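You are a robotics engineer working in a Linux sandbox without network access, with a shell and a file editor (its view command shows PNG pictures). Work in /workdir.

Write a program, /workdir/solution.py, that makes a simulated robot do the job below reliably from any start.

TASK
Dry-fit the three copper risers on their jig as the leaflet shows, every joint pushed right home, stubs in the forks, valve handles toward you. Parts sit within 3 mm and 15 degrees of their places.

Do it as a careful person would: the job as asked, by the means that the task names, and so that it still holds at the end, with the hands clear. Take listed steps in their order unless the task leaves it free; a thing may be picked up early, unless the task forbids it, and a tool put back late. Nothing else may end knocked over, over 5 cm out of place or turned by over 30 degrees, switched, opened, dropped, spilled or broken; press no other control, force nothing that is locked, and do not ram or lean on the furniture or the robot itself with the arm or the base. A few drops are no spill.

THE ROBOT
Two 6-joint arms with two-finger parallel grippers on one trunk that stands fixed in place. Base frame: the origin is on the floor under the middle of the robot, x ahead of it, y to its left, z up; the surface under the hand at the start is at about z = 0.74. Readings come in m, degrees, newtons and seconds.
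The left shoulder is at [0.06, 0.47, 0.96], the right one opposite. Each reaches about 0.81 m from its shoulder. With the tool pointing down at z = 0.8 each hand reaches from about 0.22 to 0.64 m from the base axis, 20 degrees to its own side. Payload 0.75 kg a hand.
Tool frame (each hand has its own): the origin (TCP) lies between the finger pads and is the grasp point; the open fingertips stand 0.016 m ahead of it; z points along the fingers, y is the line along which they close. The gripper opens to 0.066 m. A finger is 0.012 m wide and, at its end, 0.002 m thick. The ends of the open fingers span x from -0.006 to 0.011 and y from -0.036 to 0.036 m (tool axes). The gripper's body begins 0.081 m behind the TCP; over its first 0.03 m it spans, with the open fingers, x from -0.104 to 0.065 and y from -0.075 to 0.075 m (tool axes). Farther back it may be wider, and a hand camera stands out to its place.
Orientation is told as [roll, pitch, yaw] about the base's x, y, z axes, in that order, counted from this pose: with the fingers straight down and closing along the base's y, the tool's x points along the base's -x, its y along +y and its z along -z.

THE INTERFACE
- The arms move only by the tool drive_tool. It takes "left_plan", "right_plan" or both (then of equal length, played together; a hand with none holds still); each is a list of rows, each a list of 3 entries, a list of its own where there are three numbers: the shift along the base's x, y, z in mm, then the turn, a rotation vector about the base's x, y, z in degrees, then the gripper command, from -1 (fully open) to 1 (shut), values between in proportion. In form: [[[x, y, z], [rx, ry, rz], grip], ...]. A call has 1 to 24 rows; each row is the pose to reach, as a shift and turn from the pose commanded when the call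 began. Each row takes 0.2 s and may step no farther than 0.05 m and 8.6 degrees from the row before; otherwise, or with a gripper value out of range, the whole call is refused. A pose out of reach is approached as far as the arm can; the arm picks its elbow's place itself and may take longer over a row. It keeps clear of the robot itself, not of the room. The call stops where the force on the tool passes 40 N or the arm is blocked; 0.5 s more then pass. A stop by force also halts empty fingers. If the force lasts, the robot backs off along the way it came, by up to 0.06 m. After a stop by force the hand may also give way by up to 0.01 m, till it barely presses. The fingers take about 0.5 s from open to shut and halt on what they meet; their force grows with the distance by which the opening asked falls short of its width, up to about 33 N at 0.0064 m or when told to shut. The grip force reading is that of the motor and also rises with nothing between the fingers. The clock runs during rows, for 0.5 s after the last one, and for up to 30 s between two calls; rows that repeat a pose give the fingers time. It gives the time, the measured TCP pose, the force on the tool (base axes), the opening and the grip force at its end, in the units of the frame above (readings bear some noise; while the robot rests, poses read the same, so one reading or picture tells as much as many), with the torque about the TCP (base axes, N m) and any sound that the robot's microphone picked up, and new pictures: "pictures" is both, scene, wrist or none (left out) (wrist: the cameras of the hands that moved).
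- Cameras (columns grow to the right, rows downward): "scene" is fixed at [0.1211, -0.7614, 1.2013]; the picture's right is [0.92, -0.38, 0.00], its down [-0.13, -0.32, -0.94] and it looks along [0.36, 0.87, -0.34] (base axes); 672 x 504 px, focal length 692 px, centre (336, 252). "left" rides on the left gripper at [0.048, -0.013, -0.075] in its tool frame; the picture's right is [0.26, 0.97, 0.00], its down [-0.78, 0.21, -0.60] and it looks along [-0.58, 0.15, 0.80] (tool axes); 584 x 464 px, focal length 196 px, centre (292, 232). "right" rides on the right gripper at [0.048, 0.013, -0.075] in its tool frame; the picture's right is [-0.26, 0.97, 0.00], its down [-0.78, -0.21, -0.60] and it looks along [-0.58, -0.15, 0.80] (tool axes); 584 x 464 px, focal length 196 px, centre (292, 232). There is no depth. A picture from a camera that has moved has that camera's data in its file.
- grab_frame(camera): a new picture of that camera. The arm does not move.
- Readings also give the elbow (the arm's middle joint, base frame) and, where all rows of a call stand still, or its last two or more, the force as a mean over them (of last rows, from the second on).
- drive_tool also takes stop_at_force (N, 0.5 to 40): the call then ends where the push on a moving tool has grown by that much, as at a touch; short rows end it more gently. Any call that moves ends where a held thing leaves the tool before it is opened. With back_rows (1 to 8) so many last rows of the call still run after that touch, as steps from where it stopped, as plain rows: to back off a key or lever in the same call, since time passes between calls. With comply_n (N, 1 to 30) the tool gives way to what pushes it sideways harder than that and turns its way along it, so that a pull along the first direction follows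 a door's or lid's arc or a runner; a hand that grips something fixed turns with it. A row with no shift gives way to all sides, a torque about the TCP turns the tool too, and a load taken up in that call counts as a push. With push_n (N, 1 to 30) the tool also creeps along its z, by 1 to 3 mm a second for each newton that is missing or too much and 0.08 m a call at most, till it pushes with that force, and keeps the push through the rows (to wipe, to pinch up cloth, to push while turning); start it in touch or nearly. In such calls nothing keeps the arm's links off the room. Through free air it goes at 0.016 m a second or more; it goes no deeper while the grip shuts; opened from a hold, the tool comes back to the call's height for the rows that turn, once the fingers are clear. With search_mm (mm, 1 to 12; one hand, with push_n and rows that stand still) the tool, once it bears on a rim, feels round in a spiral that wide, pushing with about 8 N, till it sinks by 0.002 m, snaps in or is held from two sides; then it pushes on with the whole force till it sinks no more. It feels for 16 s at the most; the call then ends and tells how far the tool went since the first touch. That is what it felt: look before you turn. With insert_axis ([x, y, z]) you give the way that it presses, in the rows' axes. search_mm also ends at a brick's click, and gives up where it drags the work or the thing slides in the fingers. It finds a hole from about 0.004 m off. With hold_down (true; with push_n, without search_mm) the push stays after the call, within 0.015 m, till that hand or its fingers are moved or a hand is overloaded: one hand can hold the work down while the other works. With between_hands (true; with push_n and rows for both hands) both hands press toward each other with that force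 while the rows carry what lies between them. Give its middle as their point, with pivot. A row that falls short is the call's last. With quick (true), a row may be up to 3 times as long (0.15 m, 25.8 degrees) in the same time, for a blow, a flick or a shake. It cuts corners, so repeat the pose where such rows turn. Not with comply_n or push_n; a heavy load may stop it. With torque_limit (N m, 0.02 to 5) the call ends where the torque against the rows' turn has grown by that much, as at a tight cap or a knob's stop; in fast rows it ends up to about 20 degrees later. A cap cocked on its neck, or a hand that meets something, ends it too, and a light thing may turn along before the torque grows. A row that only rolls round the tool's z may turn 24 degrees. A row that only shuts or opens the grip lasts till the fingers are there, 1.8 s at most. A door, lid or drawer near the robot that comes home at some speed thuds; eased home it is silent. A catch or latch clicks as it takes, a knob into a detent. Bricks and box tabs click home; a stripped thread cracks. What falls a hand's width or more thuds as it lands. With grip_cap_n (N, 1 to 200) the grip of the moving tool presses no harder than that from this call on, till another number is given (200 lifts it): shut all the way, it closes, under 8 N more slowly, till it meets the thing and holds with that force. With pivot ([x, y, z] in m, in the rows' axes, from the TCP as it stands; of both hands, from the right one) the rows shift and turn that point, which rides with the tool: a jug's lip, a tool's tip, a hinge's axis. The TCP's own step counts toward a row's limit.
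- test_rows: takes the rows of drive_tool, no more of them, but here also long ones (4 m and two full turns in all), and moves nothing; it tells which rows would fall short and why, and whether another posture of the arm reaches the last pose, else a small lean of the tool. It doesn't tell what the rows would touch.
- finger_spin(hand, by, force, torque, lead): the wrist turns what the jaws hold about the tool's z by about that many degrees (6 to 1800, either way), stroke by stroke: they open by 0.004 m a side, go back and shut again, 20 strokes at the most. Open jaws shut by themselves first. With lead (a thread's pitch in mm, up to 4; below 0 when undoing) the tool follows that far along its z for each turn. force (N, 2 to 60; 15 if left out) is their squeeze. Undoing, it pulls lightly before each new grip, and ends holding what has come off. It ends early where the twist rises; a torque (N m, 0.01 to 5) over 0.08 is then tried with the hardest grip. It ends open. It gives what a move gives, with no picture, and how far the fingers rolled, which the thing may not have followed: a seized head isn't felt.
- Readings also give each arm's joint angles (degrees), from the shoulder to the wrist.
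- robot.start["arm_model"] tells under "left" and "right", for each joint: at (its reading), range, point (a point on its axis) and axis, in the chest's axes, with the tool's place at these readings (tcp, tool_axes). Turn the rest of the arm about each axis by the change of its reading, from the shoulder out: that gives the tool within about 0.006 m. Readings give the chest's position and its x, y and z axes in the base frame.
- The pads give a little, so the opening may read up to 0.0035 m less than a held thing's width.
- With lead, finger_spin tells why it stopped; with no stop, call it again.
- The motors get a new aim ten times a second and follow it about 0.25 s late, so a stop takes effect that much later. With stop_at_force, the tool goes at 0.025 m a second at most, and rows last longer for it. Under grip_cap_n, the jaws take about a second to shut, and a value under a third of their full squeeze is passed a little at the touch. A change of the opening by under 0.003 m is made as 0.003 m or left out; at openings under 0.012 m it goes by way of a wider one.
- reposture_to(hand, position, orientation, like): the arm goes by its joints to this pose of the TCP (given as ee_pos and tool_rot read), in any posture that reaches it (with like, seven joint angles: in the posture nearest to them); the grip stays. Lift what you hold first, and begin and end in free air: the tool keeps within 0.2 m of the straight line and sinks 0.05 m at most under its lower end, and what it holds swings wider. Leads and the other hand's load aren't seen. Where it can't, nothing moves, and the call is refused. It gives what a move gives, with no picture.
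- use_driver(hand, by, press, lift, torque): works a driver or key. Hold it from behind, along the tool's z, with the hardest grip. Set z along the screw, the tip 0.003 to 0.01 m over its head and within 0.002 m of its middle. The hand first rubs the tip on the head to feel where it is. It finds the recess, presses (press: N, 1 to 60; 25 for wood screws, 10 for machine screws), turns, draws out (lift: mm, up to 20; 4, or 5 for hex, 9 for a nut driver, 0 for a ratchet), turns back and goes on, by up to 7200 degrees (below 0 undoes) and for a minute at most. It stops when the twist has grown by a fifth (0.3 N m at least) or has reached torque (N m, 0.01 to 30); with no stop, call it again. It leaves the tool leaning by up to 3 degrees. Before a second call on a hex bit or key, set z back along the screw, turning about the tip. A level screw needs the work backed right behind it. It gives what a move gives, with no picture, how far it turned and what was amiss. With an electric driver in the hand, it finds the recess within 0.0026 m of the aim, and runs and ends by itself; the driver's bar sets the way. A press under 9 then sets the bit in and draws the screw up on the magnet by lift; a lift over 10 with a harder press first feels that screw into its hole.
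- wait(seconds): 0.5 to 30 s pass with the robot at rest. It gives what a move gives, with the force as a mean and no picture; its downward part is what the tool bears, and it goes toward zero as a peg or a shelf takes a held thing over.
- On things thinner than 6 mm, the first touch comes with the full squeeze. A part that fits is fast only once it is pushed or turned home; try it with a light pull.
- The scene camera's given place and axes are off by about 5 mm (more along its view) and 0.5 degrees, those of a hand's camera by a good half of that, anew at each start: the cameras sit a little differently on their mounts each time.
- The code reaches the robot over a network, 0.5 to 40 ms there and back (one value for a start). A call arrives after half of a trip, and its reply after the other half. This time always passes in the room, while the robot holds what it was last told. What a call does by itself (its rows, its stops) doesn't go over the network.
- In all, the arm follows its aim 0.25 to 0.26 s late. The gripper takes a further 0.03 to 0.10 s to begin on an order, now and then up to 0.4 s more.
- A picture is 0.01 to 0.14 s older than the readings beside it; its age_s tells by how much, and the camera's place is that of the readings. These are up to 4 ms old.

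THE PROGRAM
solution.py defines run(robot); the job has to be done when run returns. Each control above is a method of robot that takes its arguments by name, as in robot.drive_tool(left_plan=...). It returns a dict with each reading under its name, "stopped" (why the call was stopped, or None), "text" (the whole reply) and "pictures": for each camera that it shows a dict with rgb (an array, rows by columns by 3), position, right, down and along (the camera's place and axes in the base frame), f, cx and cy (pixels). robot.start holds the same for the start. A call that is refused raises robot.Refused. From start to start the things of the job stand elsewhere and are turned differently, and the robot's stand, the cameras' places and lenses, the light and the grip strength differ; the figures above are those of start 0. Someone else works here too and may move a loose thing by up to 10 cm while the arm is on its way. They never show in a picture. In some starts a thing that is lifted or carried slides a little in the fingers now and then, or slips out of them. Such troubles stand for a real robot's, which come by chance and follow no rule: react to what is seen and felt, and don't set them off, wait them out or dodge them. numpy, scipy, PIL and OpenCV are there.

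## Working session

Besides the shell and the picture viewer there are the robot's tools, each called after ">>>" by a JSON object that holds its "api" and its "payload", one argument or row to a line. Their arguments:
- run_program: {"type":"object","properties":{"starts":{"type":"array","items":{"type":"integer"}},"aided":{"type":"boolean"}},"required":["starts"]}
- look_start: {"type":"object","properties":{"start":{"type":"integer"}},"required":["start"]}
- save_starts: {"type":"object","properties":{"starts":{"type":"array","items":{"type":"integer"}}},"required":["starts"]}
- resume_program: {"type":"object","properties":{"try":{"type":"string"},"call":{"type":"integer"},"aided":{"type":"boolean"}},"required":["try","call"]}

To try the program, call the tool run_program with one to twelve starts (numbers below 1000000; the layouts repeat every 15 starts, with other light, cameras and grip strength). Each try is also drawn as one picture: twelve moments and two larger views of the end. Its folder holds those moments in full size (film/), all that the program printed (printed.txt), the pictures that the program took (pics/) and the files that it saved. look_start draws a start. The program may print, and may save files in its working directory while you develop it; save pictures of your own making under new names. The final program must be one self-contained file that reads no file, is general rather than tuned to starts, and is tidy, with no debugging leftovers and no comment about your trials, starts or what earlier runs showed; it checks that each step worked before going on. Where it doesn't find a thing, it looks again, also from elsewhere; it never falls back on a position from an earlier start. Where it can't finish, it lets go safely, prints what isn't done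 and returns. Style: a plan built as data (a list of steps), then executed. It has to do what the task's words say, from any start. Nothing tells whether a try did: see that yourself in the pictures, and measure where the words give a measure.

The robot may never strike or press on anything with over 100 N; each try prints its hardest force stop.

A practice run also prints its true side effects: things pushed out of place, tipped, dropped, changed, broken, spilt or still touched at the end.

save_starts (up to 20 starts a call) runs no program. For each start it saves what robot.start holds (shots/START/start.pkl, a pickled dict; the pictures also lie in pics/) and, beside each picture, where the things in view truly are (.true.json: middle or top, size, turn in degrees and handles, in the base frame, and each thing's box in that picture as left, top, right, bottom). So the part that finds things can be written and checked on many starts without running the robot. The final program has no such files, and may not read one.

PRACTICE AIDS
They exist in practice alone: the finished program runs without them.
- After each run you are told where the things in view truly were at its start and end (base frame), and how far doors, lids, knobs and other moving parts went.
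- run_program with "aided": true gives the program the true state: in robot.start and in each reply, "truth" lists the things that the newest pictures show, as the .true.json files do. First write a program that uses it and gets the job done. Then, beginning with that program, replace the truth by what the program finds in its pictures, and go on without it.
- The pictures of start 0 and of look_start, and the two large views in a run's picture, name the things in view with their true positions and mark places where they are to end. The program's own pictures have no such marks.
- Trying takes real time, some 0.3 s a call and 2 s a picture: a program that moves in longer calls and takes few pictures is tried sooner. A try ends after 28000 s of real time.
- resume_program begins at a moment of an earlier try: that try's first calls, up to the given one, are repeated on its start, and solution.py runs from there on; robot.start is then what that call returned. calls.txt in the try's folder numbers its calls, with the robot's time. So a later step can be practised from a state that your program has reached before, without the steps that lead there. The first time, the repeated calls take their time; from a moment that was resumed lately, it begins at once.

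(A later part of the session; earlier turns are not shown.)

```bash
cd /workdir; cat src/e_survey.py; cat runs/056_start108/printed.txt | cut -c1-150 | awk '$1>1200' | head -120
```

```text
# ---------------------------------------------------------------- calibrating the arms

def match_features(views):
    """Features seen twice: the numbers of the two views, and the rays in their cameras' axes."""
    sift, found = cv2.SIFT_create(2500, contrastThreshold=0.02, enable_precise_upscale=True), []
    for view in views:
        grey = cv2.cvtColor(view.rgb, cv2.COLOR_RGB2GRAY)
        dark = cv2.morphologyEx((grey < 0.45 * np.median(grey)).astype(np.uint8), cv2.MORPH_OPEN, np.ones((9, 9)))
        keys, marks = sift.detectAndCompute(grey, 1 - cv2.dilate(dark, np.ones((11, 11))))
        rays = np.c_[(np.array([key.pt for key in keys]) - view.centre) / view.focus, np.ones(len(keys))]
        found.append((unit(rays), np.sqrt(marks / marks.sum(1, keepdims=True))))
    pairs, rays = [], []
    for (a, (rays_a, marks_a)), (b, (rays_b, marks_b)) in itertools.combinations(enumerate(found), 2):
        alike, rows = marks_a @ marks_b.T, np.arange(len(marks_a))
        best = alike.argmax(1)
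        first, mutual = alike[rows, best], alike.argmax(0)[best] == rows
        alike[rows, best] = 0
        sure = mutual & (1 - first < 0.5 * (1 - alike.max(1)))
        pairs.append(np.tile((a, b), (sure.sum(), 1)))
        rays.append(np.stack([rays_a[sure], rays_b[best[sure]]], 1))
    return np.vstack(pairs), np.vstack(rays)


def calibrate(arms, views):
    """Find the joints' offsets and the cameras' mounts that make matching rays meet. Gives the points where they do."""
    pairs, rays = match_features(views)
    scale = np.tile([2 * DEG] * 6 + [3 * MM] * 3 + [0.3 * DEG] * 3, 2)

    def cast(state):
        for arm, values in zip(arms, (state * scale).reshape(2, 12)):
            arm.offset, arm.mount = values[:6], values[6:]
        for view in views:
            view.T = view.arm.camera(view.counted + view.arm.offset)
        T = np.array([view.T for view in views])[pairs]
        return T[..., :3, 3], np.einsum("nkij,nkj->nki", T[..., :3, :3], rays)

    def misses(state):
        eyes, ways = cast(state)
        normals = np.cross(unit(eyes[:, 1] - eyes[:, 0])[:, None], ways)
        return (normals[:, 0] * ways[:, 1]).sum(1) / norm(norm(normals))

    state, crowd = np.zeros(24), np.bincount(pairs @ (len(views), 1))[pairs @ (len(views), 1)]
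    for blur in np.geomspace(3 * DEG, 0.1 * DEG, 14):
        miss = misses(state)
        J = np.stack([(misses(state + 1e-3 * e) - miss) / 1e-3 for e in np.eye(24)], 1)
        weighted = J.T / ((blur ** 2 + miss ** 2) ** 2 / blur ** 2 * (1 + crowd / 30))
        state -= np.linalg.solve(weighted @ J + np.eye(24), weighted @ miss + state)
    sound = np.abs(misses(state)) < 0.15 * DEG
    if sound.sum() < 500:
        raise Trouble("too few features match between the pictures")
    eyes, ways = (a[sound] for a in cast(state))
    normal = np.cross(ways[:, 0], ways[:, 1])
    far = (np.cross(eyes[:, 1] - eyes[:, 0], ways[:, 1]) * normal).sum(1) / (normal * normal).sum(1)
    return (eyes[:, 0] + far[:, None] * ways[:, 0])[(norm(normal) > 0.2) & (far > 0.05)]


# ---------------------------------------------------------------- finding the furniture

def find_jig(views):
    """The jig's frame: first by its red, blue and green labels, then by its outline."""
    chart, size = shift((0.3, -0.4, BENCH_HEIGHT + BOARD * MM)), (200, 320)
    x, y, yaw = grid(np.arange(size[0]), np.arange(size[1]), np.arange(-20, 21, 4) * DEG)
    seen, score = sum(view.from_above(view.unscreened, chart, size) for view in views), 1
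    for riser, tone, sign, least in (("hot", 1, 1, 0.8), ("cold", 2, -1, 0.25), ("return", 1, -1, 0.5)):
        share = sum(view.from_above((sign * view.tones[..., tone] > least) * view.unscreened, chart, size) for view in views)
        share = cv2.blur(share / (seen + 2), (19, 5)) - cv2.blur(share / (seen + 2), (31, 17))
        label = np.c_[y, x] + (turn(2, yaw) @ (-68, RISERS[riser], 0))[:, 1::-1] * MM / CELL
        score = score * sample(share, label).clip(0)
    best = score.argmax()
    jig = Thing("jig", JIG, chart @ frame(turn(2, yaw[best]), (x[best] * CELL, y[best] * CELL, 0)))
    for doubt in (4, 2):
        share = fit(views, [jig], {jig: spread(np.eye(3), doubt, doubt / 8 * np.array([1, 1, 3]))}, shaky=(0.3, 0.08))[jig]
    if share < 0.4:
        raise Trouble("the jig is not to be seen")
    return jig.T


def wedge(foot, ys):
    """The room taken by a leaflet that leans back from a line on the bench."""
    return Hull([(foot + x, y, z) for x, z in ((0, -BOARD), (300, -BOARD), (300, 270), (166, 270)) for y in ys], False)


NEIGHBOURS += [Shape(wedge(102, (314, 800))), Shape(wedge(73, (-800, -280)))]
LEAFLET = Shape(wedge(-2, (-228, 228)))


def find_leaflet(points, jig):
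    """The frame of the leaflet's foot, from the printed features behind the jig."""
    points = apply(inv(jig), points)
    points = points[(points[:, 0] > 0.04) & (np.abs(points[:, 1]) < 0.28) & (np.abs(points[:, 2] - 0.12) < 0.12)]
    points = points[::len(points) // 800 + 1]
    yaw, foot = grid(np.arange(-25, 25, 0.5) * DEG, np.arange(0.02, 0.3, 2 * MM))
    ahead = np.c_[np.cos(yaw), np.sin(yaw)] @ points[:, :2].T - (points[:, 2] + BOARD * MM) * np.tan(30 * DEG)
    near = np.abs(ahead - foot[:, None]) < 4 * MM
    best = near.sum(1).argmax()
    middle = np.percentile(points[near[best]] @ turn(2, yaw[best])[:, 1], (2, 98)).mean()
    return jig @ frame(turn(2, yaw[best])) @ shift((foot[best], middle, 0))


# ---------------------------------------------------------------- finding the parts

SIZE, LAYER, LAYERS = (204, 284), 6 * MM, 17


def opaque(things):
    """The things whose shapes are true enough to tell what they hide."""
    return [thing for thing in things if thing.shape in (JIG, RACK, FLANGE, *KINDS.values())]


def on_bench(part, mm):
    """The spread of a part that rests on the bench. A standing valve may have tipped onto its handle."""
    if "valve" in part.name and part.T[2, 2] > 0.9:
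        return spread(part.T[:3, :3], (mm, mm, 0.8), (1, 6, 6), -11 * MM * part.T[:3, 0])
    spin = 0.1 if part.shape.spins_freely(part.T) else 6
    return spread(np.eye(3), (mm, mm, 0.8), (0.5, 0.5, spin), part.middle - part.T[:3, 3])


class Chart:
    """How solid the space over the bench is: what shows as mat or wood from most sides is empty."""

    def __init__(self, views, jig):
        self.views, self.holes, self.T = views, jig @ RACK_HOLES, jig @ shift(np.array([-308, -320, -BOARD]) * MM)
        woods = [Thing("", Shape(shape.solids[0]), jig) for shape in (CRADLE, JIG, RACK)]
        tops = [wood.shape.solids[0].corners[:, 2].max() + BOARD * MM for wood in woods]
        empty, seen = np.zeros((2, LAYERS, *SIZE), np.float32)
        for view in views:
            masks, redness = [view.covered([wood]) for wood in woods], view.tones[..., 1] * view.unscreened
            mat = view.like_most(redness < -0.15, 0.12, 0.27)
            wood = view.like_most((redness > 0.15) & np.any(masks, 0), 0.06, 0.15)
            grounds = list(itertools.accumulate([mat] + [wood * mask for mask in masks], np.maximum))
            telling = view.unscreened * (1 - view.covered([Thing("", PLATES, jig)]))
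            for k, z in enumerate((np.arange(LAYERS) + 0.6) * LAYER):
                empty[k] += view.from_above(grounds[np.searchsorted(tops, z)] * telling, self.T @ shift(z * Z), SIZE)
                seen[k] += view.from_above(telling, self.T @ shift(z * Z), SIZE)
        self.solid = np.pad((np.exp(-5 * empty / (seen + 1)) - 0.4) * (seen > 1.5), ((0, 5), (0, 0), (0, 0)))
        self.floor = np.zeros(SIZE)
        for wood, top in zip(woods, tops):
            self.floor[self.cells(wood, 0)[1:]] = top

    def cells(self, thing, margin):
        """The cells within a margin of a thing."""
        corners = apply(inv(self.T) @ thing.T, np.vstack([s.corners for s in thing.shape.solids])) / (CELL, CELL, LAYER)
        x, y, k = grid(*[np.arange(max(int(low) - 2, 0), min(int(high) + 3, size))
                         for low, high, size in zip(corners.min(0), corners.max(0), (*SIZE, LAYERS))])
        inside = thing.shape.distance(apply(inv(thing.T) @ self.T, np.c_[x, y, k + 0.6] * (CELL, CELL, LAYER))) < margin
        return k[inside], x[inside], y[inside]

    def lacks(self, part):
        values = self.solid[self.cells(part, -1.5 * MM)]
        return len(values) > 0 and values.mean() < -0.25

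    def explain(self, things):
        """Leave out what is known, and list the spots where something else stands on a floor."""
        taken = np.zeros(self.solid.shape, bool)
        for thing in things:
            taken[self.cells(thing, 1.5 * MM)] = True
        self.unknown, floor = self.solid * ~taken, np.rint(self.floor / LAYER).astype(int)
        spots = np.take_along_axis(self.unknown, floor[None] + 1, 0)[0] > 0
        self.spots = np.c_[np.argwhere(spots), floor[spots]]

    def guesses(self, kind, rest, highest, count, tried):
        """The poses in which a resting part stands out best from its surroundings, with that contrast."""
        cells = np.stack(grid(np.arange(-24, 25), np.arange(-24, 25), np.arange(15)), 1)
        points = (cells + 0.6 * Z) * (CELL, CELL, LAYER)
        outside = kind.distance(apply(inv(rest), points))
        anchor = shift(-points[(outside < 0) & (cells[:, 2] == 1)].mean(0) * (1, 1, 0))
        core, shell = (RNG.permutation(points[mask])[:150] for mask in (outside < -MM, np.abs(outside - 5 * MM) < 2 * MM))
        weights = np.float32(np.r_[np.full(len(core), 1 / len(core)), np.full(len(shell), -1 / len(shell))])
        turns = frame(turn(2, np.arange(0, 1 if kind.spins_freely(rest) else 360, 8) * DEG)) @ anchor
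        spots, strides = self.spots[self.spots[:, 2] <= highest], np.array([SIZE[1], 1, SIZE[0] * SIZE[1]])
        steps = [np.rint(apply(T, np.vstack([core, shell])) / (CELL, CELL, LAYER) - 0.6 * Z).astype(int) for T in turns]
        scores = np.array([self.unknown.take((spots @ strides)[:, None] + step @ strides, mode="wrap") @ weights
                           for step in steps])
        feet = np.c_[spots[:, :2] * CELL, self.floor[spots[:, 0], spots[:, 1]]]
        poses, scores = self.T @ shift(feet) @ turns[scores.argmax(0)] @ rest, scores.max(0)
        middles = placed(poses, kind.middle)
        for middle in tried:
            scores[norm(middles - middle) < 6 * MM] = 0
        while count and scores.max(initial=0) > 0.05:
            best, count = scores.argmax(), count - 1
            tried.append(middles[best])
            yield poses[best], scores[best]
            scores[norm(middles - middles[best]) < (15 if kind.round else 8) * MM] = 0

    def showing(self, part, things):
        """The views that show a part best, and how many whole views of it there are in all."""
        points = apply(part.T, part.shape.skin[::len(part.shape.skin) // 12])
        shown = {view: np.mean(view.frames(points) & ~hidden(points, view.eye, view.screens[:2] + things))
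                 for view in self.views}
        return sorted(shown, key=lambda view: -shown[view] ** 2 / norm(view.eye - part.middle))[:6], sum(shown.values())

    def outlined(self, part, things):
        """Fit a resting part in the views that show it best. Gives the share of its outline found, less if barely seen."""
        views, count = self.showing(part, things)
        share = fit(views, things, {part: on_bench(part, 2.5)}, shaky=(0.4, 0.1), reach=8)[part]
        return share * min(count / 1.8, 1)

    def fits_name(self, part):
        """Whether a valve's handle has the colour that it should."""
        return "valve" not in part.name or max((seen := handle_colours(self.views, part)), key=seen.get) == part.name


def find_parts(chart, wanted, known, anyhow):
    """Look for parts by name: in their usual rests on the bench or in their holders, or else in any rest, on the jig too."""
    guesses, found, tried, screens = [], {}, {}, opaque(known)
    for effort in (3, 4, 6, 9):
        sure = [part for part, share in found.items() if share > 0.54]
        chart.explain(known + sure)
        for name in sorted(set(wanted)):
            kind, count = KINDS[name], wanted.count(name) - sum(part.name == name for part in sure)
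            poses = [(hole, 0.7) for hole in chart.holes if name == "medium tube" and effort < 5]
            for i, rest in enumerate(kind.rests if anyhow else kind.rests[:name != "medium tube"]):
                if count:
                    poses += chart.guesses(kind, rest, 4 if anyhow else 1, count + effort, tried.setdefault((name, i), []))
            for pose, contrast in poses:
                part = Thing(name, kind, pose)
                share = chart.outlined(part, screens + [other for other in found if not overlap(part, [other], 3 * MM)])
                solid = [thing for thing in known if thing.shape is not RACK or name != "medium tube"]
                if share > 0.42 + 0.08 * anyhow and not overlap(part, solid, 4 * MM) and chart.fits_name(part):
                    guesses.append((share + 0.3 * contrast, part, share))
        found = {}
        for _, part, share in sorted(guesses, key=lambda guess: -guess[0]):
            room = wanted.count(part.name) - sum(other.name == part.name for other in found)
            if room > 0 and not overlap(part, found, 3 * MM):
                found[part] = share
    for part in found:
        find_handle(chart.showing(part, screens)[0], screens, part)
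    return list(found)
1213 s: mount short tube of the hot riser
1269 s: mount blue valve of the cold riser
1318 s: Trouble: a blue valve is turned otherwise than the map had it
1318 s: make_room
1318 s: mount blue valve of the cold riser
1345 s: Trouble: stopped in row 19 (right hand): the held thing left the tool; the commanded pose is now the measured one
1382 s: make_room
1382 s: mount blue valve of the cold riser
1461 s: Trouble: something is in the way at the joint
1509 s: Trouble: something is in the way at the joint
1603 s: Trouble: something is in the way at the joint
1655 s: Trouble: something is in the way at the joint
1686 s: Trouble: something is in the way at the joint
1803 s: Trouble: something is in the way at the joint
2117 s: Trouble: the blue valve of the cold riser does not go in
2131 s: review short tube of the cold riser
2179 s: refit short tube of the cold riser
2196 s: review tee of the cold riser
2240 s: refit tee of the cold riser
2254 s: review medium tube of the cold riser
2279 s: mount tee of the cold riser
2279 s: Trouble: no tee is to be found
2466 s: make_room
2466 s: mount tee of the cold riser
2466 s: Trouble: a tee lies where no hand can take it
2511 s: make_room
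2511 s: mount tee of the cold riser
2511 s: Trouble: a tee lies where no hand can take it
2555 s: make_room
2555 s: mount tee of the cold riser
2555 s: Trouble: a tee lies where no hand can take it
2601 s: make_room
2601 s: mount tee of the cold riser
2601 s: Trouble: a tee lies where no hand can take it
2649 s: make_room
2649 s: mount tee of the cold riser
2649 s: Trouble: a tee lies where no hand can take it
2693 s: make_room
2693 s: mount tee of the cold riser
2693 s: Trouble: a tee lies where no hand can take it
2734 s: make_room
Not done: mount tee of the cold riser
Not done: review tee of the cold riser
Not done: mount short tube of the cold riser
Not done: review short tube of the cold riser
Not done: mount blue valve of the cold riser
Not done: mount red valve of the hot riser
Not done: mount arrester of the cold riser
Not done: mount arrester of the hot riser
Not done: review blue valve of the cold riser
Not done: review red valve of the hot riser
Not done: review arrester of the cold riser
Not done: review arrester of the hot riser
Not done: review cap of the cold riser
Not done: review cap of the hot riser
Not done: review cap of the return riser
```

```bash
cd /workdir; cat tmp/seq.py; cat tmp/seq2.py; cat dev/after.py; cat src/b_shapes.py | sed -n 150,392p
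```

```text
"seq.py run x y z t0 t1 [halfsize mm] [cols]: crops of the program's pictures round a point, turned upright"
import sys,glob,json,cv2,numpy as np
run=sys.argv[1]; P=np.array(list(map(float,sys.argv[2:5])))/1e3; t0,t1=map(float,sys.argv[5:7]); H=float(sys.argv[7])/1e3 if len(sys.argv)>7 else .06
cols=int(sys.argv[8]) if len(sys.argv)>8 else 6
calls=[l.split() for l in open(f'/workdir/runs/{run}/calls.txt')]
G=[(int(c[0]),float(c[1])) for c in calls if c[3]=='grab_frame']
F=sorted(f for f in glob.glob(f'/workdir/runs/{run}/pics/*.png') if not f.split('/')[-1].startswith('000'))
F.sort(key=lambda f:int(f.split('/')[-1].split('_')[0]))
assert len(F)==len(G),(len(F),len(G))
out=[]; S=1500//cols
for f,(n,t) in zip(F,G):
    if not t0<=t<=t1: continue
    c=json.load(open(f[:-4]+'.json')); R=np.array([c['right'],c['down'],c['along']]); e=np.array(c['position']); l=R@(P-e)
    if l[2]<.02 or np.abs(l[:2]/l[2]*c['f']).max()>300: continue
    d=np.linalg.norm(P-e); z=(P-e)/d; x=np.cross(z,(0,0,1.)) if abs(z[2])<.97 else np.cross(z,(1.,0,0)); x/=np.linalg.norm(x); y=np.cross(z,x)
    f2=S/2/(H/d); K2=np.array([[f2,0,S/2],[0,f2,S/2],[0,0,1]]); K=np.array([[c['f'],0,c['cx']],[0,c['f'],c['cy']],[0,0,1]])
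    im=cv2.warpPerspective(cv2.imread(f),K@R@np.array([x,y,z]).T@np.linalg.inv(K2),(S,S),flags=cv2.INTER_CUBIC|cv2.WARP_INVERSE_MAP)
    az=np.degrees(np.arctan2(-z[1],-z[0])); cv2.putText(im,f"{t:.0f}s #{n} {f.split('_')[-1][0]} az{az:.0f} el{-np.degrees(np.arcsin(z[2])):.0f}",(2,12),0,.4,(0,255,255),1); out.append(im)
print(len(out))
while len(out)%cols: out.append(0*out[0])
cv2.imwrite('/workdir/tmp/m.png',np.vstack([np.hstack(out[i:i+cols]) for i in range(0,len(out),cols)]))
"seq2.py run calls...: whole pictures"
import sys,glob,cv2,numpy as np
run=sys.argv[1]; calls=[l.split() for l in open(f'/workdir/runs/{run}/calls.txt')]
G=[(int(c[0]),float(c[1])) for c in calls if c[3]=='grab_frame']
F=sorted((f for f in glob.glob(f'/workdir/runs/{run}/pics/*.png') if not f.split('/')[-1].startswith('000')),key=lambda f:int(f.split('/')[-1].split('_')[0]))
t0,t1=map(float,sys.argv[2:4]); cols=int(sys.argv[4]); out=[]
for f,(n,t) in zip(F,G):
    if t0<=t<=t1:
        im=cv2.imread(f); w=1500//cols; im=cv2.resize(im,(w,w*464//584),interpolation=cv2.INTER_AREA); cv2.putText(im,f"{t:.0f}s #{n} {f.split('_')[-1][0]}",(2,14),0,.5,(0,255,255),1); out.append(im)
while len(out)%cols: out.append(0*out[0])
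cv2.imwrite('/workdir/tmp/m.png',np.vstack([np.hstack(out[i:i+cols]) for i in range(0,len(out),cols)]))
"rebuild the views of an unaided run from its pictures"
from rig import *
import glob,json
class Fake:
    def __init__(s,start): s.start=start
def rebuild(run):
    n=int(run.split('start')[1]); f=f'/workdir/runs/{run}/job.pkl'
    calls=[l.split() for l in open(f'/workdir/runs/{run}/calls.txt')]
    G=[(int(c[0]),float(c[1])) for c in calls if c[3]=='grab_frame']
    F=sorted((f for f in glob.glob(f'/workdir/runs/{run}/pics/*.png') if not f.split('/')[-1].startswith('000')),key=lambda f:int(f.split('/')[-1].split('_')[0]))
    j=load(f) if os.path.exists(f) else Job(Fake(pickle.load(open(f'/workdir/shots/{n}/start.pkl','rb'))))
    def view(i,width=None):
        c=json.load(open(F[i][:-4]+'.json')); c['rgb']=cv2.imread(F[i])[...,::-1].copy()
        arm=j.left if 'left' in F[i] else j.right
        T=frame(Rotation.from_matrix(np.array([c[k] for k in('right','down','along')]).T).as_matrix(),c['position'])@inv(arm.lens)
        o=j.other(arm); o.counted=PARK; arm.counted=arm.solve(T); arm.width=width or OPEN
        v=View(c,arm,o); v.n,v.t=G[i]; return v
    if not os.path.exists(f):
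        V=[view(i) for i in range(20)]; P=calibrate(j.arms,V); j.furnish(find_jig(V),P); j.robot=None; dump(j,f)
    return j,view,{g[0]:i for i,g in enumerate(G)},G
        eye = apply(inv(T), eye)
        points, directions = zip(*[line for s in self.solids for line in s.outline(eye, step)])
        return apply(T, np.vstack(points)), np.vstack(directions) @ T[:3, :3].T


class Thing:
    """A shape at a place."""

    def __init__(self, name, shape, T):
        self.name, self.shape, self.T = name, shape, T

    @property
    def middle(self):
        return apply(self.T, self.shape.middle)


def clearance(movers, things, enough):
    """How far, up to `enough`, shapes stay from the things. `movers` pairs each shape with its frames."""
    frames = np.stack([T for _, T in movers], 1)
    if len(frames) > 300:
        return np.concatenate([clearance([(shape, T[batch]) for shape, T in movers], things, enough)
                               for batch in np.array_split(np.arange(len(frames)), len(frames) // 150)])
    owner = np.repeat(np.arange(len(movers)), [len(shape.bunches) for shape, _ in movers])
    bunches, pads = np.vstack([shape.bunches for shape, _ in movers]), np.array([s.pad for s, _ in movers])[owner]
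    radii = norm(bunches - bunches.mean(1, keepdims=True)).max(1) + pads
    centres = np.hstack([shape.bunches.mean(1) @ np.swapaxes(T[:, :3, :3], 1, 2) + T[:, None, :3, 3] for shape, T in movers])
    room = np.full(len(frames), enough)
    for thing in things if len(frames) else ():
        back, shape = inv(thing.T), thing.shape
        local = apply(back, centres.reshape(-1, 3)).reshape(centres.shape)
        x, y, z = np.moveaxis(np.abs(local - shape.middle) - shape.half, -1, 0)
        i, k = np.nonzero((np.maximum(np.maximum(x, y), z) - radii < room[:, None]) & (room[:, None] > -5 * MM))
        if len(i):
            close = shape.distance(local[i, k]) - radii[k] < room[i]
            i, k = i[close], k[close]
            T = back @ frames[i, owner[k]]
            points = bunches[k] @ np.swapaxes(T[:, :3, :3], 1, 2) + T[:, None, :3, 3]
            np.minimum.at(room, i, shape.distance(points.reshape(-1, 3)).reshape(-1, 20).min(1) - pads[k])
    return room


def overlap(part, things, by):
    points = apply(part.T, np.vstack([part.shape.skin] + [solid.corners.mean(0) for solid in part.shape.solids]))
    return any(thing.shape.distance(apply(inv(thing.T), points)).min() < -by for thing in things
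               if norm(thing.middle - part.middle) < norm(thing.shape.half) + norm(part.shape.half))


def hidden(points, eye, things, grow=0):
    return np.any([t.shape.hides(t.T, points, eye, grow) for t in things] + [np.zeros(points.shape[:-1], bool)], axis=0)


# ---------------------------------------------------------------- the gripper (tool frame, mm)

FINGERS = [Shape(Hull([(x * k, sign * y, z) for k in (1, -1) for x, ys, z in (
    (5.3, (0.8, 3), 16), (28, (6.6, 27), -50), (20, (8, 27), -76)) for y in ys])) for sign in (1, -1)]
PALM = Shape(box((-25, 25), (-75, 75), (-100, -76)), box((25, 65), (-28, 28), (-105, -68)),
             box((-110, -25), (-22, 22), (-140, -85)), box((-35, 35), (-40, 40), (-235, -100)), step=11, pad=4)
FOREARM = Shape(Rod((0, 0, 0), (-300, 0, 0), 70), step=22, pad=10)
OPEN, FINGERTIP = 0.066, 16 * MM * Z
EYE, GAZE = np.array([48, 0, -75]) * MM, np.array([-0.59, 0, 0.81])


def hand(T, opening):
    """The gripper's shapes with their frames."""
    return [(PALM, T)] + [(finger, T @ shift(np.multiply.outer(opening, side * Y / 2)))
                          for finger, side in zip(FINGERS, (1, -1))]


def fingers(opening):
    return [Thing("finger", shape, T) for shape, T in hand(np.eye(4), opening)[1:]]


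def lowest(T, opening):
    """The height of the gripper's lowest corner."""
    palm, finger = np.vstack([s.corners for s in PALM.solids]), np.vstack([f.solids[0].corners for f in FINGERS])
    return T[:, 2, 3] + np.minimum((palm @ T[:, 2, :3].T).min(0) - 2 * PALM.pad,
                                   (finger @ T[:, 2, :3].T).min(0) - np.abs(T[:, 2, 1]) * opening / 2)


# ---------------------------------------------------------------- the kit (mm)

SOCKET, PIPE, BORE, SLEEVE = 12.7, 15.9, 14.0, 17.3
RISERS = {"hot": 80, "cold": 0, "return": -80}
COLLAR, BOARD, LEG = 22, 18, 28.5


class Kind(Shape):
    """A kind of part. Its origin is the middle of the end that goes on first, and it goes on along its -z.

    `holds` are the places to take it by (middle, axis, width, the hand's turns round the axis, cost),
    `flip` turns it into its own likeness, and `rests` are the ways it stands or lies on the bench.
    """

    def __init__(self, solids, holds, rests, flip=None, round=True):
        super().__init__(*solids)
        self.holds, self.round = holds, round
        self.likenesses = np.array([np.eye(4)] + ([] if flip is None else [flip]))
        self.rests = [frame(R, -(R @ self.middle) * (1, 1, 0) - Z * (self.skin @ R[2]).min()) for R in rests]

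    def spins_freely(self, T):
        """Whether turning the part about the vertical changes nothing."""
        return self.round and abs(T[2, 2]) > 0.9

    @cached_property
    def grasps(self):
        """The ways to hold the part with no other touch: tool frame, width held, and the middle of the hold."""
        rows = []
        for middle, axis, diameter, spins, cost in self.holds:
            spin, lean, past = grid(0 if self.round else spins, np.arange(-170, 181, 10), (2, 8, 12))
            R = swing(Z, axis) @ turn(2, spin * DEG) @ leaning(0, lean * DEG, 0)
            rows += [(T, diameter * MM, middle * MM, cost) for T in frame(R, (middle - R[:, :, 2] * past[:, None]) * MM)]
        grasps = np.rec.array(rows, dtype=[("tool", float, (4, 4)), ("width", float),
                                           ("middle", float, 3), ("cost", float)])
        for back, wider, need in ((0, 0, -0.3), (0, 10, 2), (15, 10, 2), (30, 10, 2)):
            movers = hand(grasps.tool @ shift(-back * MM * Z), grasps.width + wider * MM)
            grasps = grasps[clearance(movers, [Thing("", self, np.eye(4))], 3 * MM) > need * MM]
        return grasps

    @cached_property
    def carrying(self):
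        """What each grasp costs for carrying: a shallow hold, a hold far from the middle."""
        grasps = self.grasps
        shallow = norm(grasps.middle - grasps.tool[:, :3, 3]) / (14 * MM)
        return grasps.cost + shallow ** 2 + norm(grasps.middle - self.middle) / (60 * MM)

    @cached_property
    def joining(self):
        """What each grasp costs at a joint: also a long lever, and a poor view of the joint from the hand's camera."""
        grasps = self.grasps
        eyes = placed(grasps.tool, EYE)
        toward = unit(eyes * (1, 1, 0) + 1e-6)
        probes = np.stack([(10 * np.cos(a) * toward + 10 * np.sin(a) * np.cross(Z, toward) + z * Z) * MM
                           for a in (-1.3, 0, 1.3) for z in (3, -5)], 1)
        local = placed(inv(grasps.tool)[:, None], probes)
        unseen = (hidden(local, EYE, fingers(np.median(grasps.width)), 2 * MM)
                  | (angle_between(local - EYE, GAZE) > 47 * DEG)
                  | self.hides(np.eye(4), probes, eyes[:, None], -1.5 * MM))
        return (self.carrying + norm(grasps.middle) / (18 * MM) + 4 * grasps.tool[:, 2, 1] ** 2
                + 4 * unseen.mean(1) + 3 * unit(eyes)[:, 2] ** 4)


STANDING, LYING, FLAT = np.eye(3), turn(1, np.pi / 2), turn(0, np.pi / 2)
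ALL_ROUND = np.arange(0, 360, 15)


def on_axis(heights, diameter, cost=0):
    return [(z * Z, Z, diameter, ALL_ROUND, cost) for z in heights]


def by_ends(length):
    """The hold across both ends of a short part, for when its sides are hemmed in."""
    return [(length / 2 * Z, Y, length, 0, 6)] * (length < 50)


def end_for_end(length):
    return frame(turn(0, np.pi), length * MM * Z)


def tube(length, rests):
    holds = on_axis(np.arange(length - 6, 10, -7), PIPE) + on_axis([length - 2.5], PIPE, 4) + by_ends(length)
    return Kind([upright(0, length, PIPE, "sabAB", BORE)], holds, rests, end_for_end(length))


def tee():
    return Kind([upright(0, SOCKET, SLEEVE, "saA", 16), upright(SOCKET, 50 - SOCKET, 16.2, "s"),
                 upright(50 - SOCKET, 50, SLEEVE, "sbB", 16), Rod((0, 0, 25), (SOCKET - 25, 0, 25), 16.2, "s"),
                 Rod((SOCKET - 25, 0, 25), (-25, 0, 25), SLEEVE, "sbB", 16)],
                on_axis((6, 44), SLEEVE) + [(np.array([-19, 0, 25]), X, SLEEVE, ALL_ROUND, 0)],
                [FLAT, STANDING], end_for_end(50), False)


def elbow():
    t, r = np.linspace(0, np.pi / 2, 5), LEG - SOCKET
    bend = np.c_[r * np.cos(t) - r, 0 * t, SOCKET + r * np.sin(t)]
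    return Kind([upright(0, SOCKET, SLEEVE, "saA", 16), Rod((-r, 0, LEG), (-LEG, 0, LEG), SLEEVE, "sbB", 16)]
                + [Rod(a, b, 16.2, "s") for a, b in zip(bend, bend[1:])],
                on_axis([7], SLEEVE) + [(np.array([7 - LEG, 0, LEG]), X, SLEEVE, ALL_ROUND, 0)], [FLAT, turn(1, 129 * DEG)],
                frame(np.array([Z, -Y, X]), LEG * MM * (Z - X)), False)


def valve():
    wing = [(x, y * side, 24.5 + z * end) for side in (-1, 1) for end in (-1, 1) for x, y, z in (
        (-18, 2.8, 0), (-21.8, 2.6, 19.4), (-23.6, 2.2, 21), (-32, 2.2, 21), (-34.4, 2.2, 19.8), (-35.3, 2.2, 17),
        (-33.6, 2.9, 17))]
    return Kind([upright(0, 14, 21.8, "sa"), upright(14, 27.8, 26, "sa"), lathe([(27.8, 29), (36.2, 29)], 6),
                 upright(36.2, 49, 21.8, "sbB", 19.3), cushion((-34, -15.5), (-7, 7), (17.5, 31.5), 1.5),
                 Hull(wing, sharp=np.pi)],
                on_axis((7, 43), 21.8) + on_axis([20], 25.5)
                + [(np.array([-29, 0, 38]), Z, 5.8, (0, 180), 4), (np.array([-11.2, 0, 24.5]), Z, 48.4, (90, 270), 3)],
                [STANDING, FLAT, FLAT.T], None, False)


def arrester():
    return Kind([upright(0, 23, 15.7, "sa"),
                 lathe([(22, 15), (26, 26.2), (71.2, 26.2), (76, 22.4), (78.5, 12.2), (79.3, 5)], 20)],
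                on_axis((33, 42, 51, 60, 66), 26), [STANDING, LYING])


JIG = Shape(box((-80, 35), (-120, 120), (-BOARD, 0)), *[Rod((0, y, 0), (0, y, 4), 48, "b") for y in RISERS.values()],
            *[box((-50, -46), y + np.array(ys), zs) for y in RISERS.values()
              for ys, zs in (((-14, 14), (0, 79)), ((-14, -9), (79, 93)), ((9, 14), (79, 93)))])
PLATES = Shape(*[box(xs, (y - half, y + half), (-1, 0)) for y in RISERS.values()
                 for xs, half in (((-76, -60), 27), ((-48, -28), 14))])
FLANGE = Shape(upright(4, COLLAR, 22.3, "sbB", 16))
FLANGES = {riser: shift(np.array([0, y, 25 - LEG if riser == "return" else 0]) * MM) for riser, y in RISERS.items()}
DEPTHS = {"medium tube": 11.7, "cap": 13.7, "arrester": 11.9}
TOPS = {"flange": COLLAR, "medium tube": 65, "long tube": 95, "short tube": 45, "tee": 50, "cap": 14.5,
        "red valve": 49, "blue valve": 49}
BRANCHES = {"tee": 25, "elbow": LEG}
KINDS = {
    "medium tube": tube(65, [STANDING, LYING]), "long tube": tube(95, [LYING]),
    "short tube": tube(45, [STANDING, LYING]), "tee": tee(), "elbow": elbow(),
    "cap": Kind([upright(0, 12.9, SLEEVE), upright(12.9, 14.5, 14.6, "b")], on_axis((8, 11), SLEEVE) + by_ends(14.5),
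                [STANDING, LYING]),
    "red valve": valve(), "blue valve": valve(), "arrester": arrester(),
}


def depth(part):
    """How deep a part goes into its joint, by its name."""
    return DEPTHS.get(part, SOCKET) * MM


def outlet(base, part):
    """Where a part sits when it is home, in the frame of the one that takes it (both by name)."""
    if part == "long tube":
        return frame(turn(1, -np.pi / 2), np.array([SOCKET - BRANCHES[base], 0, BRANCHES[base]]) * MM)
    return shift((TOPS[base] * MM - depth(part)) * Z)


# What stands fixed round the jig, in the jig's frame: the bench, the tube rack and cradle, and the next stations.
BENCH_HEIGHT = 0.74
BENCH = Shape(box((-312, 500), (-900, 900), (-60, -BOARD), False))
RACK = Shape(box((-155, 25), (152, 238), (-BOARD, 2)))
RACK_HOLES = shift(np.array([(x, y, -12.5) for x in (-137, -89, -41, 7) for y in (172, 218)]) * MM)
CRADLE = Shape(box((-125, 15), (-220, -160), (-20, -12)),
               *[box((x - 1.5, x + 1.5), (-214, -166), (-12, -7.5)) for x in (-112, -96.5, -63.5, -47.5, -15, 1)])
NEIGHBOURS = [Shape(box(xs, ys, (-BOARD, top), False)) for xs, ys, top in (
    ((-136, -10), (304, 357), 78), ((-10, 50), (304, 357), 28), ((-58, 58), (400, 700), 150), ((-180, -128), (380, 700), 60),
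    ((-258, -222), (332, 700), 10), ((-270, -148), (-362, -260), 14), ((-200, 60), (-700, -380), 110))]
NEIGHBOURS += [Shape(Rod((x, -323, -BOARD), (x, -323, top), diameter, "")) for x, top, diameter in (
    (-81, 26, 44), (-1, 24, 46), (-1, 34, 34), (-1, 48, 20))]
PLINTH = Shape(box((-300, 205), (-700, 700), (0, 840), False))
```

```bash
cd /workdir; cat src/d_vision.py; cat src/f_plan.py
```

```text
# ---------------------------------------------------------------- pictures

CELL, GRAIN = 2.5 * MM, 0.45 * MM
TONES = np.float32([[0.2, 1.6, 0.5], [0.2, -1.6, 0.5], [0.2, 0, -1]])


def project(T, focus, points):
    """Where a camera at T sees points, in pixels from the picture's centre."""
    local = placed(inv(T), points)
    return focus * local[..., :2] / np.maximum(local[..., 2:], 1e-4)


def sample(image, pixels):
    flat = pixels.reshape(-1, 2).astype(np.float32)
    padded = np.pad(flat, ((0, -len(flat) % 1024), (0, 0))).reshape(-1, 1024, 2)
    values = cv2.remap(image, padded, None, cv2.INTER_LINEAR, borderMode=cv2.BORDER_REPLICATE)
    return values.reshape(-1, *image.shape[2:])[:len(flat)].reshape(pixels.shape[:-1] + image.shape[2:])


class View:
    """A hand camera's picture, where it was taken from, and the parts of the robot that stood in it."""

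    def __init__(self, picture, arm, other):
        self.rgb, self.focus, self.centre = picture["rgb"], picture["f"], np.array([picture["cx"], picture["cy"]]) - 0.5
        self.arm, self.counted, self.T = arm, arm.counted, arm.camera()
        self.screens = arm.things()[1:3] + other.things()

    @cached_property
    def colours(self):
        return cv2.GaussianBlur(self.rgb.astype(np.float32), (0, 0), 0.6) + 20

    @property
    def tones(self):
        return np.log(self.colours) @ TONES

    @property
    def eye(self):
        return self.T[:3, 3]

    def pixels(self, points):
        return project(self.T, self.focus, points) + self.centre

    def frames(self, points):
        return (np.abs(project(self.T, self.focus, points)) < self.centre - 4).all(-1)

    def covered(self, things):
        """The pixels that show these things."""
        mask = np.zeros(self.rgb.shape[:2], np.uint8)
        for thing in things:
            for solid in thing.shape.solids:
                corners = apply(thing.T, solid.corners)
                if (apply(inv(self.T), corners)[:, 2] > 5 * MM).all():
                    cv2.fillConvexPoly(mask, cv2.convexHull(self.pixels(corners).clip(-3e4, 3e4).astype(np.int32)), 1)
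        return mask

    @cached_property
    def unscreened(self):
        return 1 - cv2.dilate(self.covered(self.screens), np.ones((7, 7)))

    def mat_share(self, part):
        """How much of a part's place in the picture has the green of the bare mat."""
        _, redness, warmth = (np.log(self.colours[self.covered([part]) * self.unscreened > 0]) @ TONES).T
        return ((redness < -0.15) & (warmth > -0.25)).sum() / (len(redness) + 20)

    def like_most(self, mask, near, far):
        """How much each pixel is like the usual colour within a mask."""
        if mask.sum() < 200:
            return np.zeros(mask.shape, np.float32)
        tones = self.tones
        apart = norm((tones - np.median(tones[mask][::7], axis=0)) * np.float32([0.2, 1, 1]))
        return np.clip((far - apart) / (far - near), 0, 1) * self.unscreened

    def from_above(self, image, T, size):
        """An image of this view, thrown on a chart of `size` cells in the xy plane of T."""
        K = np.array([[self.focus, 0, self.centre[0]], [0, self.focus, self.centre[1]], [0, 0, 1]])
        H = K @ (inv(self.T) @ T)[:3, [1, 0, 3]] * (CELL, CELL, 1)
        ahead = H[2, 0] * np.arange(size[1]) + H[2, 1] * np.arange(size[0])[:, None] + H[2, 2] > 0.02
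        return ahead * cv2.warpPerspective(np.float32(image), H, size[::-1], flags=cv2.INTER_LINEAR | cv2.WARP_INVERSE_MAP)

    def edges(self, thing, things, reach, step):
        """Search across a thing's visible outline, in steps of a pixel or, close up, of GRAIN.

        Gives the outline's points, their steps per metre, and the offsets and strengths of the edges near them.
        """
        points, directions = thing.shape.outline(thing.T, self.eye, step)
        seen = self.frames(points)
        for screens, grow in (([thing], -0.25 * MM), (self.screens, 1.5 * MM), ([t for t in things if t is not thing], 0)):
            if seen.any():
                seen[seen] = ~hidden(points[seen], self.eye, screens, grow)
        if seen.sum() < 3:
            return None
        points, at = points[seen], self.pixels(points[seen])
        along = unit(self.pixels(points + 1e-4 * directions[seen]) - at)
        across = along[:, ::-1] * (1, -1)
        gain = np.stack([((self.pixels(points + 1e-4 * e) - at) * across).sum(1) / 1e-4 for e in np.eye(3)], 1)
        coarse = np.maximum(norm(gain) * GRAIN, 1)[:, None]
        steps, across, gain = np.arange(-reach - 1, reach + 1.25, 0.5), across * coarse, gain / coarse
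        line = at[:, None] + steps[:, None] * across[:, None]
        colours = sum(sample(self.colours, line + k * along[:, None]) for k in (-1, 0, 1)) / 3
        slope = norm((colours[:, 2:] - colours[:, :-2]) / uniform_filter1d(colours, 17, 1, mode="nearest")[:, 1:-1] @ TONES)
        before, here, after = slope[:, :-2], slope[:, 1:-1], slope[:, 2:]
        peak = (here >= before) & (here > after)
        offsets = steps[2:-2] + peak * 0.25 * (before - after) / np.minimum(before - 2 * here + after, -1e-6)
        return points, gain, offsets, peak * here ** 2 / (here ** 2 + 0.06 ** 2)


def spread(axes, mm, degrees, lever=(0, 0, 0)):
    """Root of a frame's covariance: shifts along and turns about the axes, through a point at `lever` from it."""
    root = block_diag(axes * np.multiply(mm, MM), axes * np.multiply(degrees, DEG))
    root[:3, 3:] = np.cross(lever, root[3:, 3:].T).T
    return root


def fit(views, things, loose, landmarks=(), shaky=(1, 0.25), reach=15):
    """Move the loose things (each with its spread), and the views a little, till outlines lie on edges.

    Tells for each loose thing the share of its outline that was found.
    """
    movers = list(loose) + views
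    roots = list(loose.values()) + [spread(np.eye(3), *shaky)] * len(views)
    starts, state = [m.T for m in movers], np.zeros(6 * len(movers))
    slots = {m: slice(6 * i, 6 * i + 6) for i, m in enumerate(movers)}
    for span in (reach, 4):
        rows = []
        for view, thing in itertools.product(views, [*loose, *landmarks]):
            found = view.edges(thing, things, span, (1.5 if thing in loose else 4) * MM)
            if found:
                points, gain, offsets, weights = found
                J = np.zeros((len(points), len(state)))
                for m, sign in ((view, -1), (thing, 1)):
                    if m in slots:
                        J[:, slots[m]] = sign * np.c_[gain, np.cross(points - m.T[:3, 3], gain)] @ roots[movers.index(m)]
                number = movers.index(thing) if thing in loose else -1
                rows.append((J, offsets, weights, np.full(len(J), number), [view] * len(J)))
        if not rows:
            return dict.fromkeys(loose, 0)
        J, offsets, weights, owner, seer = map(np.concatenate, zip(*rows))

        def relax(step, use, part, blurs):
            j, o, w, step = J[use], offsets[use], weights[use], step.copy()
            for blur in blurs:
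                misses = o - (j @ step)[:, None]
                pull = w * np.exp(-0.5 * (misses / blur) ** 2)
                total = pull.sum(1)
                scaled = j[:, part].T * (0.5 / (total + 0.2))
                H = (scaled * total) @ j[:, part] + np.eye(len(scaled))
                step[part] += np.linalg.solve(H, scaled @ (pull * misses).sum(1) - (state + step)[part])
            return np.log1p(5 * total.clip(max=1)).sum() - ((state + step)[part] ** 2).sum(), step, total

        cameras = slice(6 * len(loose), None)
        step = relax(0 * state, owner < 0, cameras, (2, 2, 1.5, 1.5, 1, 1) if span == reach else (1,))[1]
        for i, thing in enumerate(loose if span == reach else ()):
            use, shifts = owner == i, np.arange(-span, span + 0.1, 0.25)
            use &= use.cumsum() % (use.sum() // 1000 + 1) == 0
            merit = np.log1p(5 * (weights[use, :, None] * np.exp(-0.3 * (offsets[use, :, None] - shifts) ** 2)).max(1))
            for trusted in (None, *views) if len(views) == 2 else (None,):
                j = J[use & (seer == trusted)][:, slots[thing]]
                guesses, scatter = np.tile(step, (1200, 1)), np.linalg.cholesky(np.linalg.inv(np.eye(6) + 0.1 * j.T @ j))
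                guesses[1:, slots[thing]] += 1.4 * RNG.normal(size=(1199, 6)) @ scatter.T
                at = np.clip(np.rint((guesses @ J[use].T + span) * 4), 0, len(shifts) - 1).astype(int)
                score = merit[np.arange(use.sum()), at].sum(1) - (guesses ** 2).sum(1)
                step = max((relax(guess, use, slots[thing], (1.5, 1.5, 1, 1, 0.8, 0.8, 0.8))
                            for guess in [step, *guesses[np.argsort(-score)[:8]]]), key=lambda result: result[0])[1]
        _, step, total = relax(step, owner > -2, slice(None), (1, 1, 0.8, 0.8, 0.7, 0.7))
        state = state + step
        for m, start, root in zip(movers, starts, roots):
            m.T = twisted(start, root @ state[slots[m]])
    return {thing: total[owner == i].clip(max=1).sum() / ((owner == i).sum() + 5) for i, thing in enumerate(loose)}


def handle_colours(views, valve):
    """How much of a valve's handle shows as blue and as red in the pictures."""
    points = apply(valve.T, valve.shape.solids[-1].surface(4 * MM))
    colours = np.vstack([sample(view.colours, view.pixels(points))[view.frames(points)] for view in views])
    _, redness, warmth = (np.log(colours) @ TONES).T
    return {name: shown.sum() / (len(shown) + 1)
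            for name, shown in (("blue valve", warmth < -0.35), ("red valve", redness > 0.9))}


def find_handle(views, things, part):
    """Turn a valve about its axis to where it best matches the pictures: its body alone matches in any turn."""
    start, tries = part.T, []
    for angle in np.arange(-60, 61, 20) * DEG if "valve" in part.name else ():
        part.T = start @ frame(turn(2, angle))
        share = fit(views, things, {part: spread(np.eye(3), 2, (2, 2, 6))}, shaky=(0.01, 0.01))[part]
        spin = twist_between(start, part.T)[3:] @ start[:3, 2]
        tries.append((share + 0.3 * handle_colours(views, part)[part.name] - 0.08 * abs(spin), spin))
    part.T = start @ frame(turn(2, max(tries, default=(0, 0))[1]))


# ---------------------------------------------------------------- planning

BERTHS = (28 * MM, 15 * MM, 15 * MM, 8 * MM)
GAPE, ROOM = 11 * MM, 2.5 * MM
BACK_OFF = 40 * MM
CLEARING, DETOUR = 9, 4


def route(arm, goal, things, berth):
    """Postures that lead to the goal and give the things a berth, found on a random road map; or None."""
    ends = np.array([arm.q, goal])
    tips, opening = arm.pose(ends)[:, :3, 3], max(arm.width, 0)
    at_ends = arm.movers(ends, opening)
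    touched = [thing for thing in things if clearance(at_ends, [thing], MM).min() < 0]
    groups = [[thing for thing in things if thing not in touched]] + [[thing] for thing in touched]
    leeways = [clearance(at_ends, group, berth) - 1.5 * MM for group in groups]

    def sound(q):
        """Near the ends the berth narrows to what it is there."""
        movers, gain = arm.movers(q, opening), 0.15 * norm(arm.pose(q)[:, None, :3, 3] - tips)
        return np.all([clearance(movers, group, berth) >= (leeway + gain).min(1).clip(max=berth - 2 * MM)
                       for group, leeway in zip(groups, leeways)], axis=0)

    def between(a, b):
        travel = norm(np.diff(arm.pose(np.linspace(a, b, 6))[:, :3, 3], axis=0)).sum() + 0.12 * np.abs(b - a)[3:].max()
        return np.linspace(a, b, int(travel / (9 * MM)) + 2)[1:]

    @cache
    def is_open(*edge):
        return sound(between(*nodes[list(edge)])).all()

    nodes = ends
    if is_open(0, 1):
        return between(*ends)
    share = np.clip(RNG.uniform(-0.4, 1.4, (300, 1)), 0, 1)
    share = np.clip(share + RNG.normal(size=(300, 6)) * share * (1 - share), 0, 1)
    T = arm.pose(ends[0] + share * (ends[1] - ends[0]))
    up, back, inward = RNG.uniform(-0.3, 1, (3, 300, 1)).clip(0) ** 2 * np.array([0.24, 0.14, 0.18])[:, None, None]
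    nodes = arm.solve(shift(up * Z - back * T[:, :3, 2] + inward * unit(arm.shoulder - T[:, :3, 3]) * (1, 1, 0)) @ T)
    nodes = np.vstack([nodes[np.isfinite(strain(nodes)) & (up + back + inward > 15 * MM)[:, 0]], PARK])
    nodes = np.vstack([ends, nodes[sound(nodes)]])
    lengths = norm((nodes[:, None] - nodes) * (0.5, 0.5, 0.35, 0.15, 0.2, 0.1)) ** 2 + 0.08 ** 2
    for _ in range(120):
        previous, path = dijkstra(lengths, indices=1, return_predecessors=True)[1], [0]
        if previous[0] < 0:
            break
        while path[-1] != 1:
            path.append(previous[path[-1]])
        shut = [edge for edge in zip(path, path[1:]) if not is_open(*edge)]
        for a, b in shut:
            lengths[a, b] = lengths[b, a] = 0
            lengths[[a, b]] *= 1.1
        if not shut:
            legs = []
            while len(path) > 1:
                far = next(i for i in range(len(path) - 1, 0, -1) if is_open(path[0], path[i]))
                legs.append(between(nodes[path[0]], nodes[path[far]]))
                path = path[far:]
            return np.vstack(legs)
    return None


class Station:
    """Where a part is taken or left: the poses it may have there, each at a cost, and the shifts of its way in and out.

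    `fixed` things must not be touched; `movable` ones can be cleared away first, at a price.
    `snags` are arms and tool frames that have led to trouble.
    `care` prices a graze, and a stretched arm, which is less exact.
    `dip` lets the lower finger of a hand that leans sideways reach the bench before the jaws are shut.
    """

    def __init__(self, kind, poses, way, bench, fixed, movable, snags, costs=0.0, care=0, dip=0):
        self.kind, self.poses, self.way, self.bench, self.fixed, self.movable = kind, poses, way, bench, fixed, movable
        self.snags, self.costs, self.care, self.dip, self.tables = snags, costs + np.zeros(len(poses)), care, dip, {}

    def tools(self, grasps, poses):
        """Tool frames and the jaws' openings, for pairs of grasp and pose numbers."""
        return self.poses[poses] @ self.kind.grasps.tool[grasps], self.kind.grasps.width[grasps] + GAPE

    def stops(self, grasps, poses):
        """The same on the whole way in and out."""
        T, openings = self.tools(grasps, poses)
        frames = [T @ shift(-back * BACK_OFF * Z) for back in (0, 0.4, 1)] + [shift(offset) @ T for offset in self.way]
        return np.vstack(frames), np.concatenate([openings] * 3 + [openings - GAPE] * len(self.way))

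    @cached_property
    def pairs(self):
        """The pairs of grasp and pose that keep the hand off the bench, their tool frames and their costs."""
        upward = self.kind.grasps.tool[:, :3, 2] @ self.poses[:, 2, :3].T
        grasps, poses = np.nonzero(upward < 0.35)
        T, openings = self.tools(grasps, poses)
        height = lowest(inv(self.bench) @ T, openings)
        keep = height > -self.dip * np.abs(T[:, 2, 1])
        costs = self.costs[poses] + 2 * np.clip(1 - height / (4 * MM), 0, None) ** 2
        return grasps[keep], poses[keep], T[keep], costs[keep]

    def table(self, arm):
        """Cost of each grasp at each pose, by reach alone at first, and which have been checked for room."""
        if arm not in self.tables:
            grasps, poses, T, costs = self.pairs
            for tool in (tool for owner, tool in self.snags if owner is arm):
                costs = costs + 4 * np.exp(-(((T - tool)[:, :3] / (0.7, 0.7, 0.7, 40 * MM)) ** 2).sum((1, 2)))
            near = norm(T[:, :3, 3] - HAND * T[:, :3, 2] - arm.shoulder) < UPPER + FORE
            cost = np.full((len(self.kind.grasps), len(self.poses)), np.inf)
            q = arm.solve(T[near])
            cost[grasps[near], poses[near]] = costs[near] + strain(q) + self.care * (25 * DEG / (q[:, 2] - CRANK)) ** 2
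            self.tables[arm] = cost, np.zeros(cost.shape, bool)
        return self.tables[arm]

    def check(self, arm, grasps):
        """Add the cost of the way and of tight room to the best poses of some grasps."""
        cost, checked = self.table(arm)
        grasps, poses = np.repeat(grasps, min(3, len(self.poses))), np.argsort(cost[grasps], 1, "stable")[:, :3].ravel()
        fresh = ~checked[grasps, poses] & np.isfinite(cost[grasps, poses])
        grasps, poses = grasps[fresh], poses[fresh]
        if fresh.any():
            T, openings = self.stops(grasps, poses)
            q = arm.solve(T)
            strains, movers = strain(q).reshape(-1, len(grasps)), arm.movers(np.nan_to_num(q), openings, False)
            cost[grasps, poses] += strains.max(0) - strains[0] + 6 * np.clip(np.nan_to_num(
                np.ptp(q.reshape(-1, len(grasps), 6), axis=0).max(1)) - 35 * DEG, 0, None)
            for things, least, price in ((self.fixed, -2 * MM, np.inf), (self.movable, ROOM, CLEARING)):
                room = clearance(movers, things, 7 * MM).reshape(-1, len(grasps)).min(0)
                tight = 5 * (1 - room / (7 * MM)) ** 3 + 2 * self.care * (room < 0)
                cost[grasps, poses] += np.where(room > least, tight, price)
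            checked[grasps, poses] = True


class Visit:
    """A hand's call at a station: the part's pose, the tool's frame, the jaws' opening, its sweep and what lies in it."""

    def __init__(self, station, arm, grasp, pose):
        pair = np.array([grasp]), np.array([pose])
        (self.tool,), (self.opening,) = station.tools(*pair)
        T, openings = station.stops(*pair)
        movers = arm.movers(arm.solve(T), openings, False)
        self.pose, self.way = station.poses[pose], station.way
        self.sweep = np.vstack([placed(frames[:, None], shape.bunches.mean(1)).reshape(-1, 3) for shape, frames in movers])
        self.blockers = [thing for thing in station.movable if clearance(movers, [thing], 2 * ROOM).min() <= ROOM]


Move = namedtuple("Move", "cost arm grasp visits")


def bound(arms, stations, merit):
    return min((merit + sum(station.table(arm)[0].min(1) for station in stations)).min() for arm in arms)


def choose_grasp(arms, stations, merit, limit=np.inf):
    """The cheapest arm and grasp that serve all the stations, if cheaper than the limit."""
    best = None
    for arm in sorted(arms, key=lambda arm: bound([arm], stations, merit)):
        tables = [station.table(arm) for station in stations]
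        while True:
            total = merit + sum(cost.min(1) for cost, _ in tables)
            order = np.argsort(total)[:min(16, (total < limit).sum())]
            if not len(order):
                break
            grasp = order[0]
            poses = [cost[grasp].argmin() for cost, _ in tables]
            unchecked = [station for station, (_, checked), pose in zip(stations, tables, poses) if not checked[grasp, pose]]
            if not unchecked:
                visits = [Visit(station, arm, grasp, pose) for station, pose in zip(stations, poses)]
                limit, best = total[grasp], Move(total[grasp], arm, grasp, visits)
                break
            unchecked[0].check(arm, order)
    return best


def viewpoints(arm, probes, things, screens, taste, distances, count=50000):
    """Postures from which the camera sees the probes well, the best first. `taste` prices the directions toward the eye."""
    spot, lens = probes.mean(0), twisted(arm.lens, arm.mount)
    way, far = unit(RNG.normal(size=(count, 3))), np.exp(RNG.uniform(*np.log(distances), count))
    eyes = spot + way * far[:, None]
    R = leaning(*RNG.uniform((-180, 0, -180), (180, 105, 180), (count, 3)).T * DEG)
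    sight = lens[:3, :3] @ unit(np.c_[RNG.uniform(-0.8, 0.8, count), RNG.uniform(-0.8, 0.2, count), np.ones(count)]).T
    R = swing((R @ sight.T[..., None])[..., 0], -way) @ R
    T = frame(R, eyes - R @ lens[:3, 3])
    q = arm.solve(T)
    cost = strain(q) + taste(way) + (far / distances[0]) ** 2 + 0.15 * norm(np.nan_to_num(q) - arm.q)
    order, found = np.argsort(cost)[:np.isfinite(cost).sum()], []
    for batch in np.array_split(order[:1500], 10) + np.array_split(order[1500::5], 10):
        if not len(batch) or len(found) > 3 and cost[batch[0]] > min(found)[0]:
            break
        room = clearance(arm.movers(q[batch], arm.width), things, 25 * MM)
        batch, room = batch[room > 10 * MM], room[room > 10 * MM]
        local = placed(inv(T[batch])[:, None], probes)
        unseen = (hidden(probes + 0 * local, eyes[batch, None], screens)
                  | hidden(local, lens[:3, 3], fingers(arm.width), 3 * MM)
                  | (np.abs(project(lens, 1, local)) > (1.3, 1.05)).any(-1))
        found += zip(cost[batch] + 8 * unseen.mean(1) + (1 - room / (25 * MM)) ** 2, batch)
    return [q[i] for _, i in sorted(found)[:4]]
```

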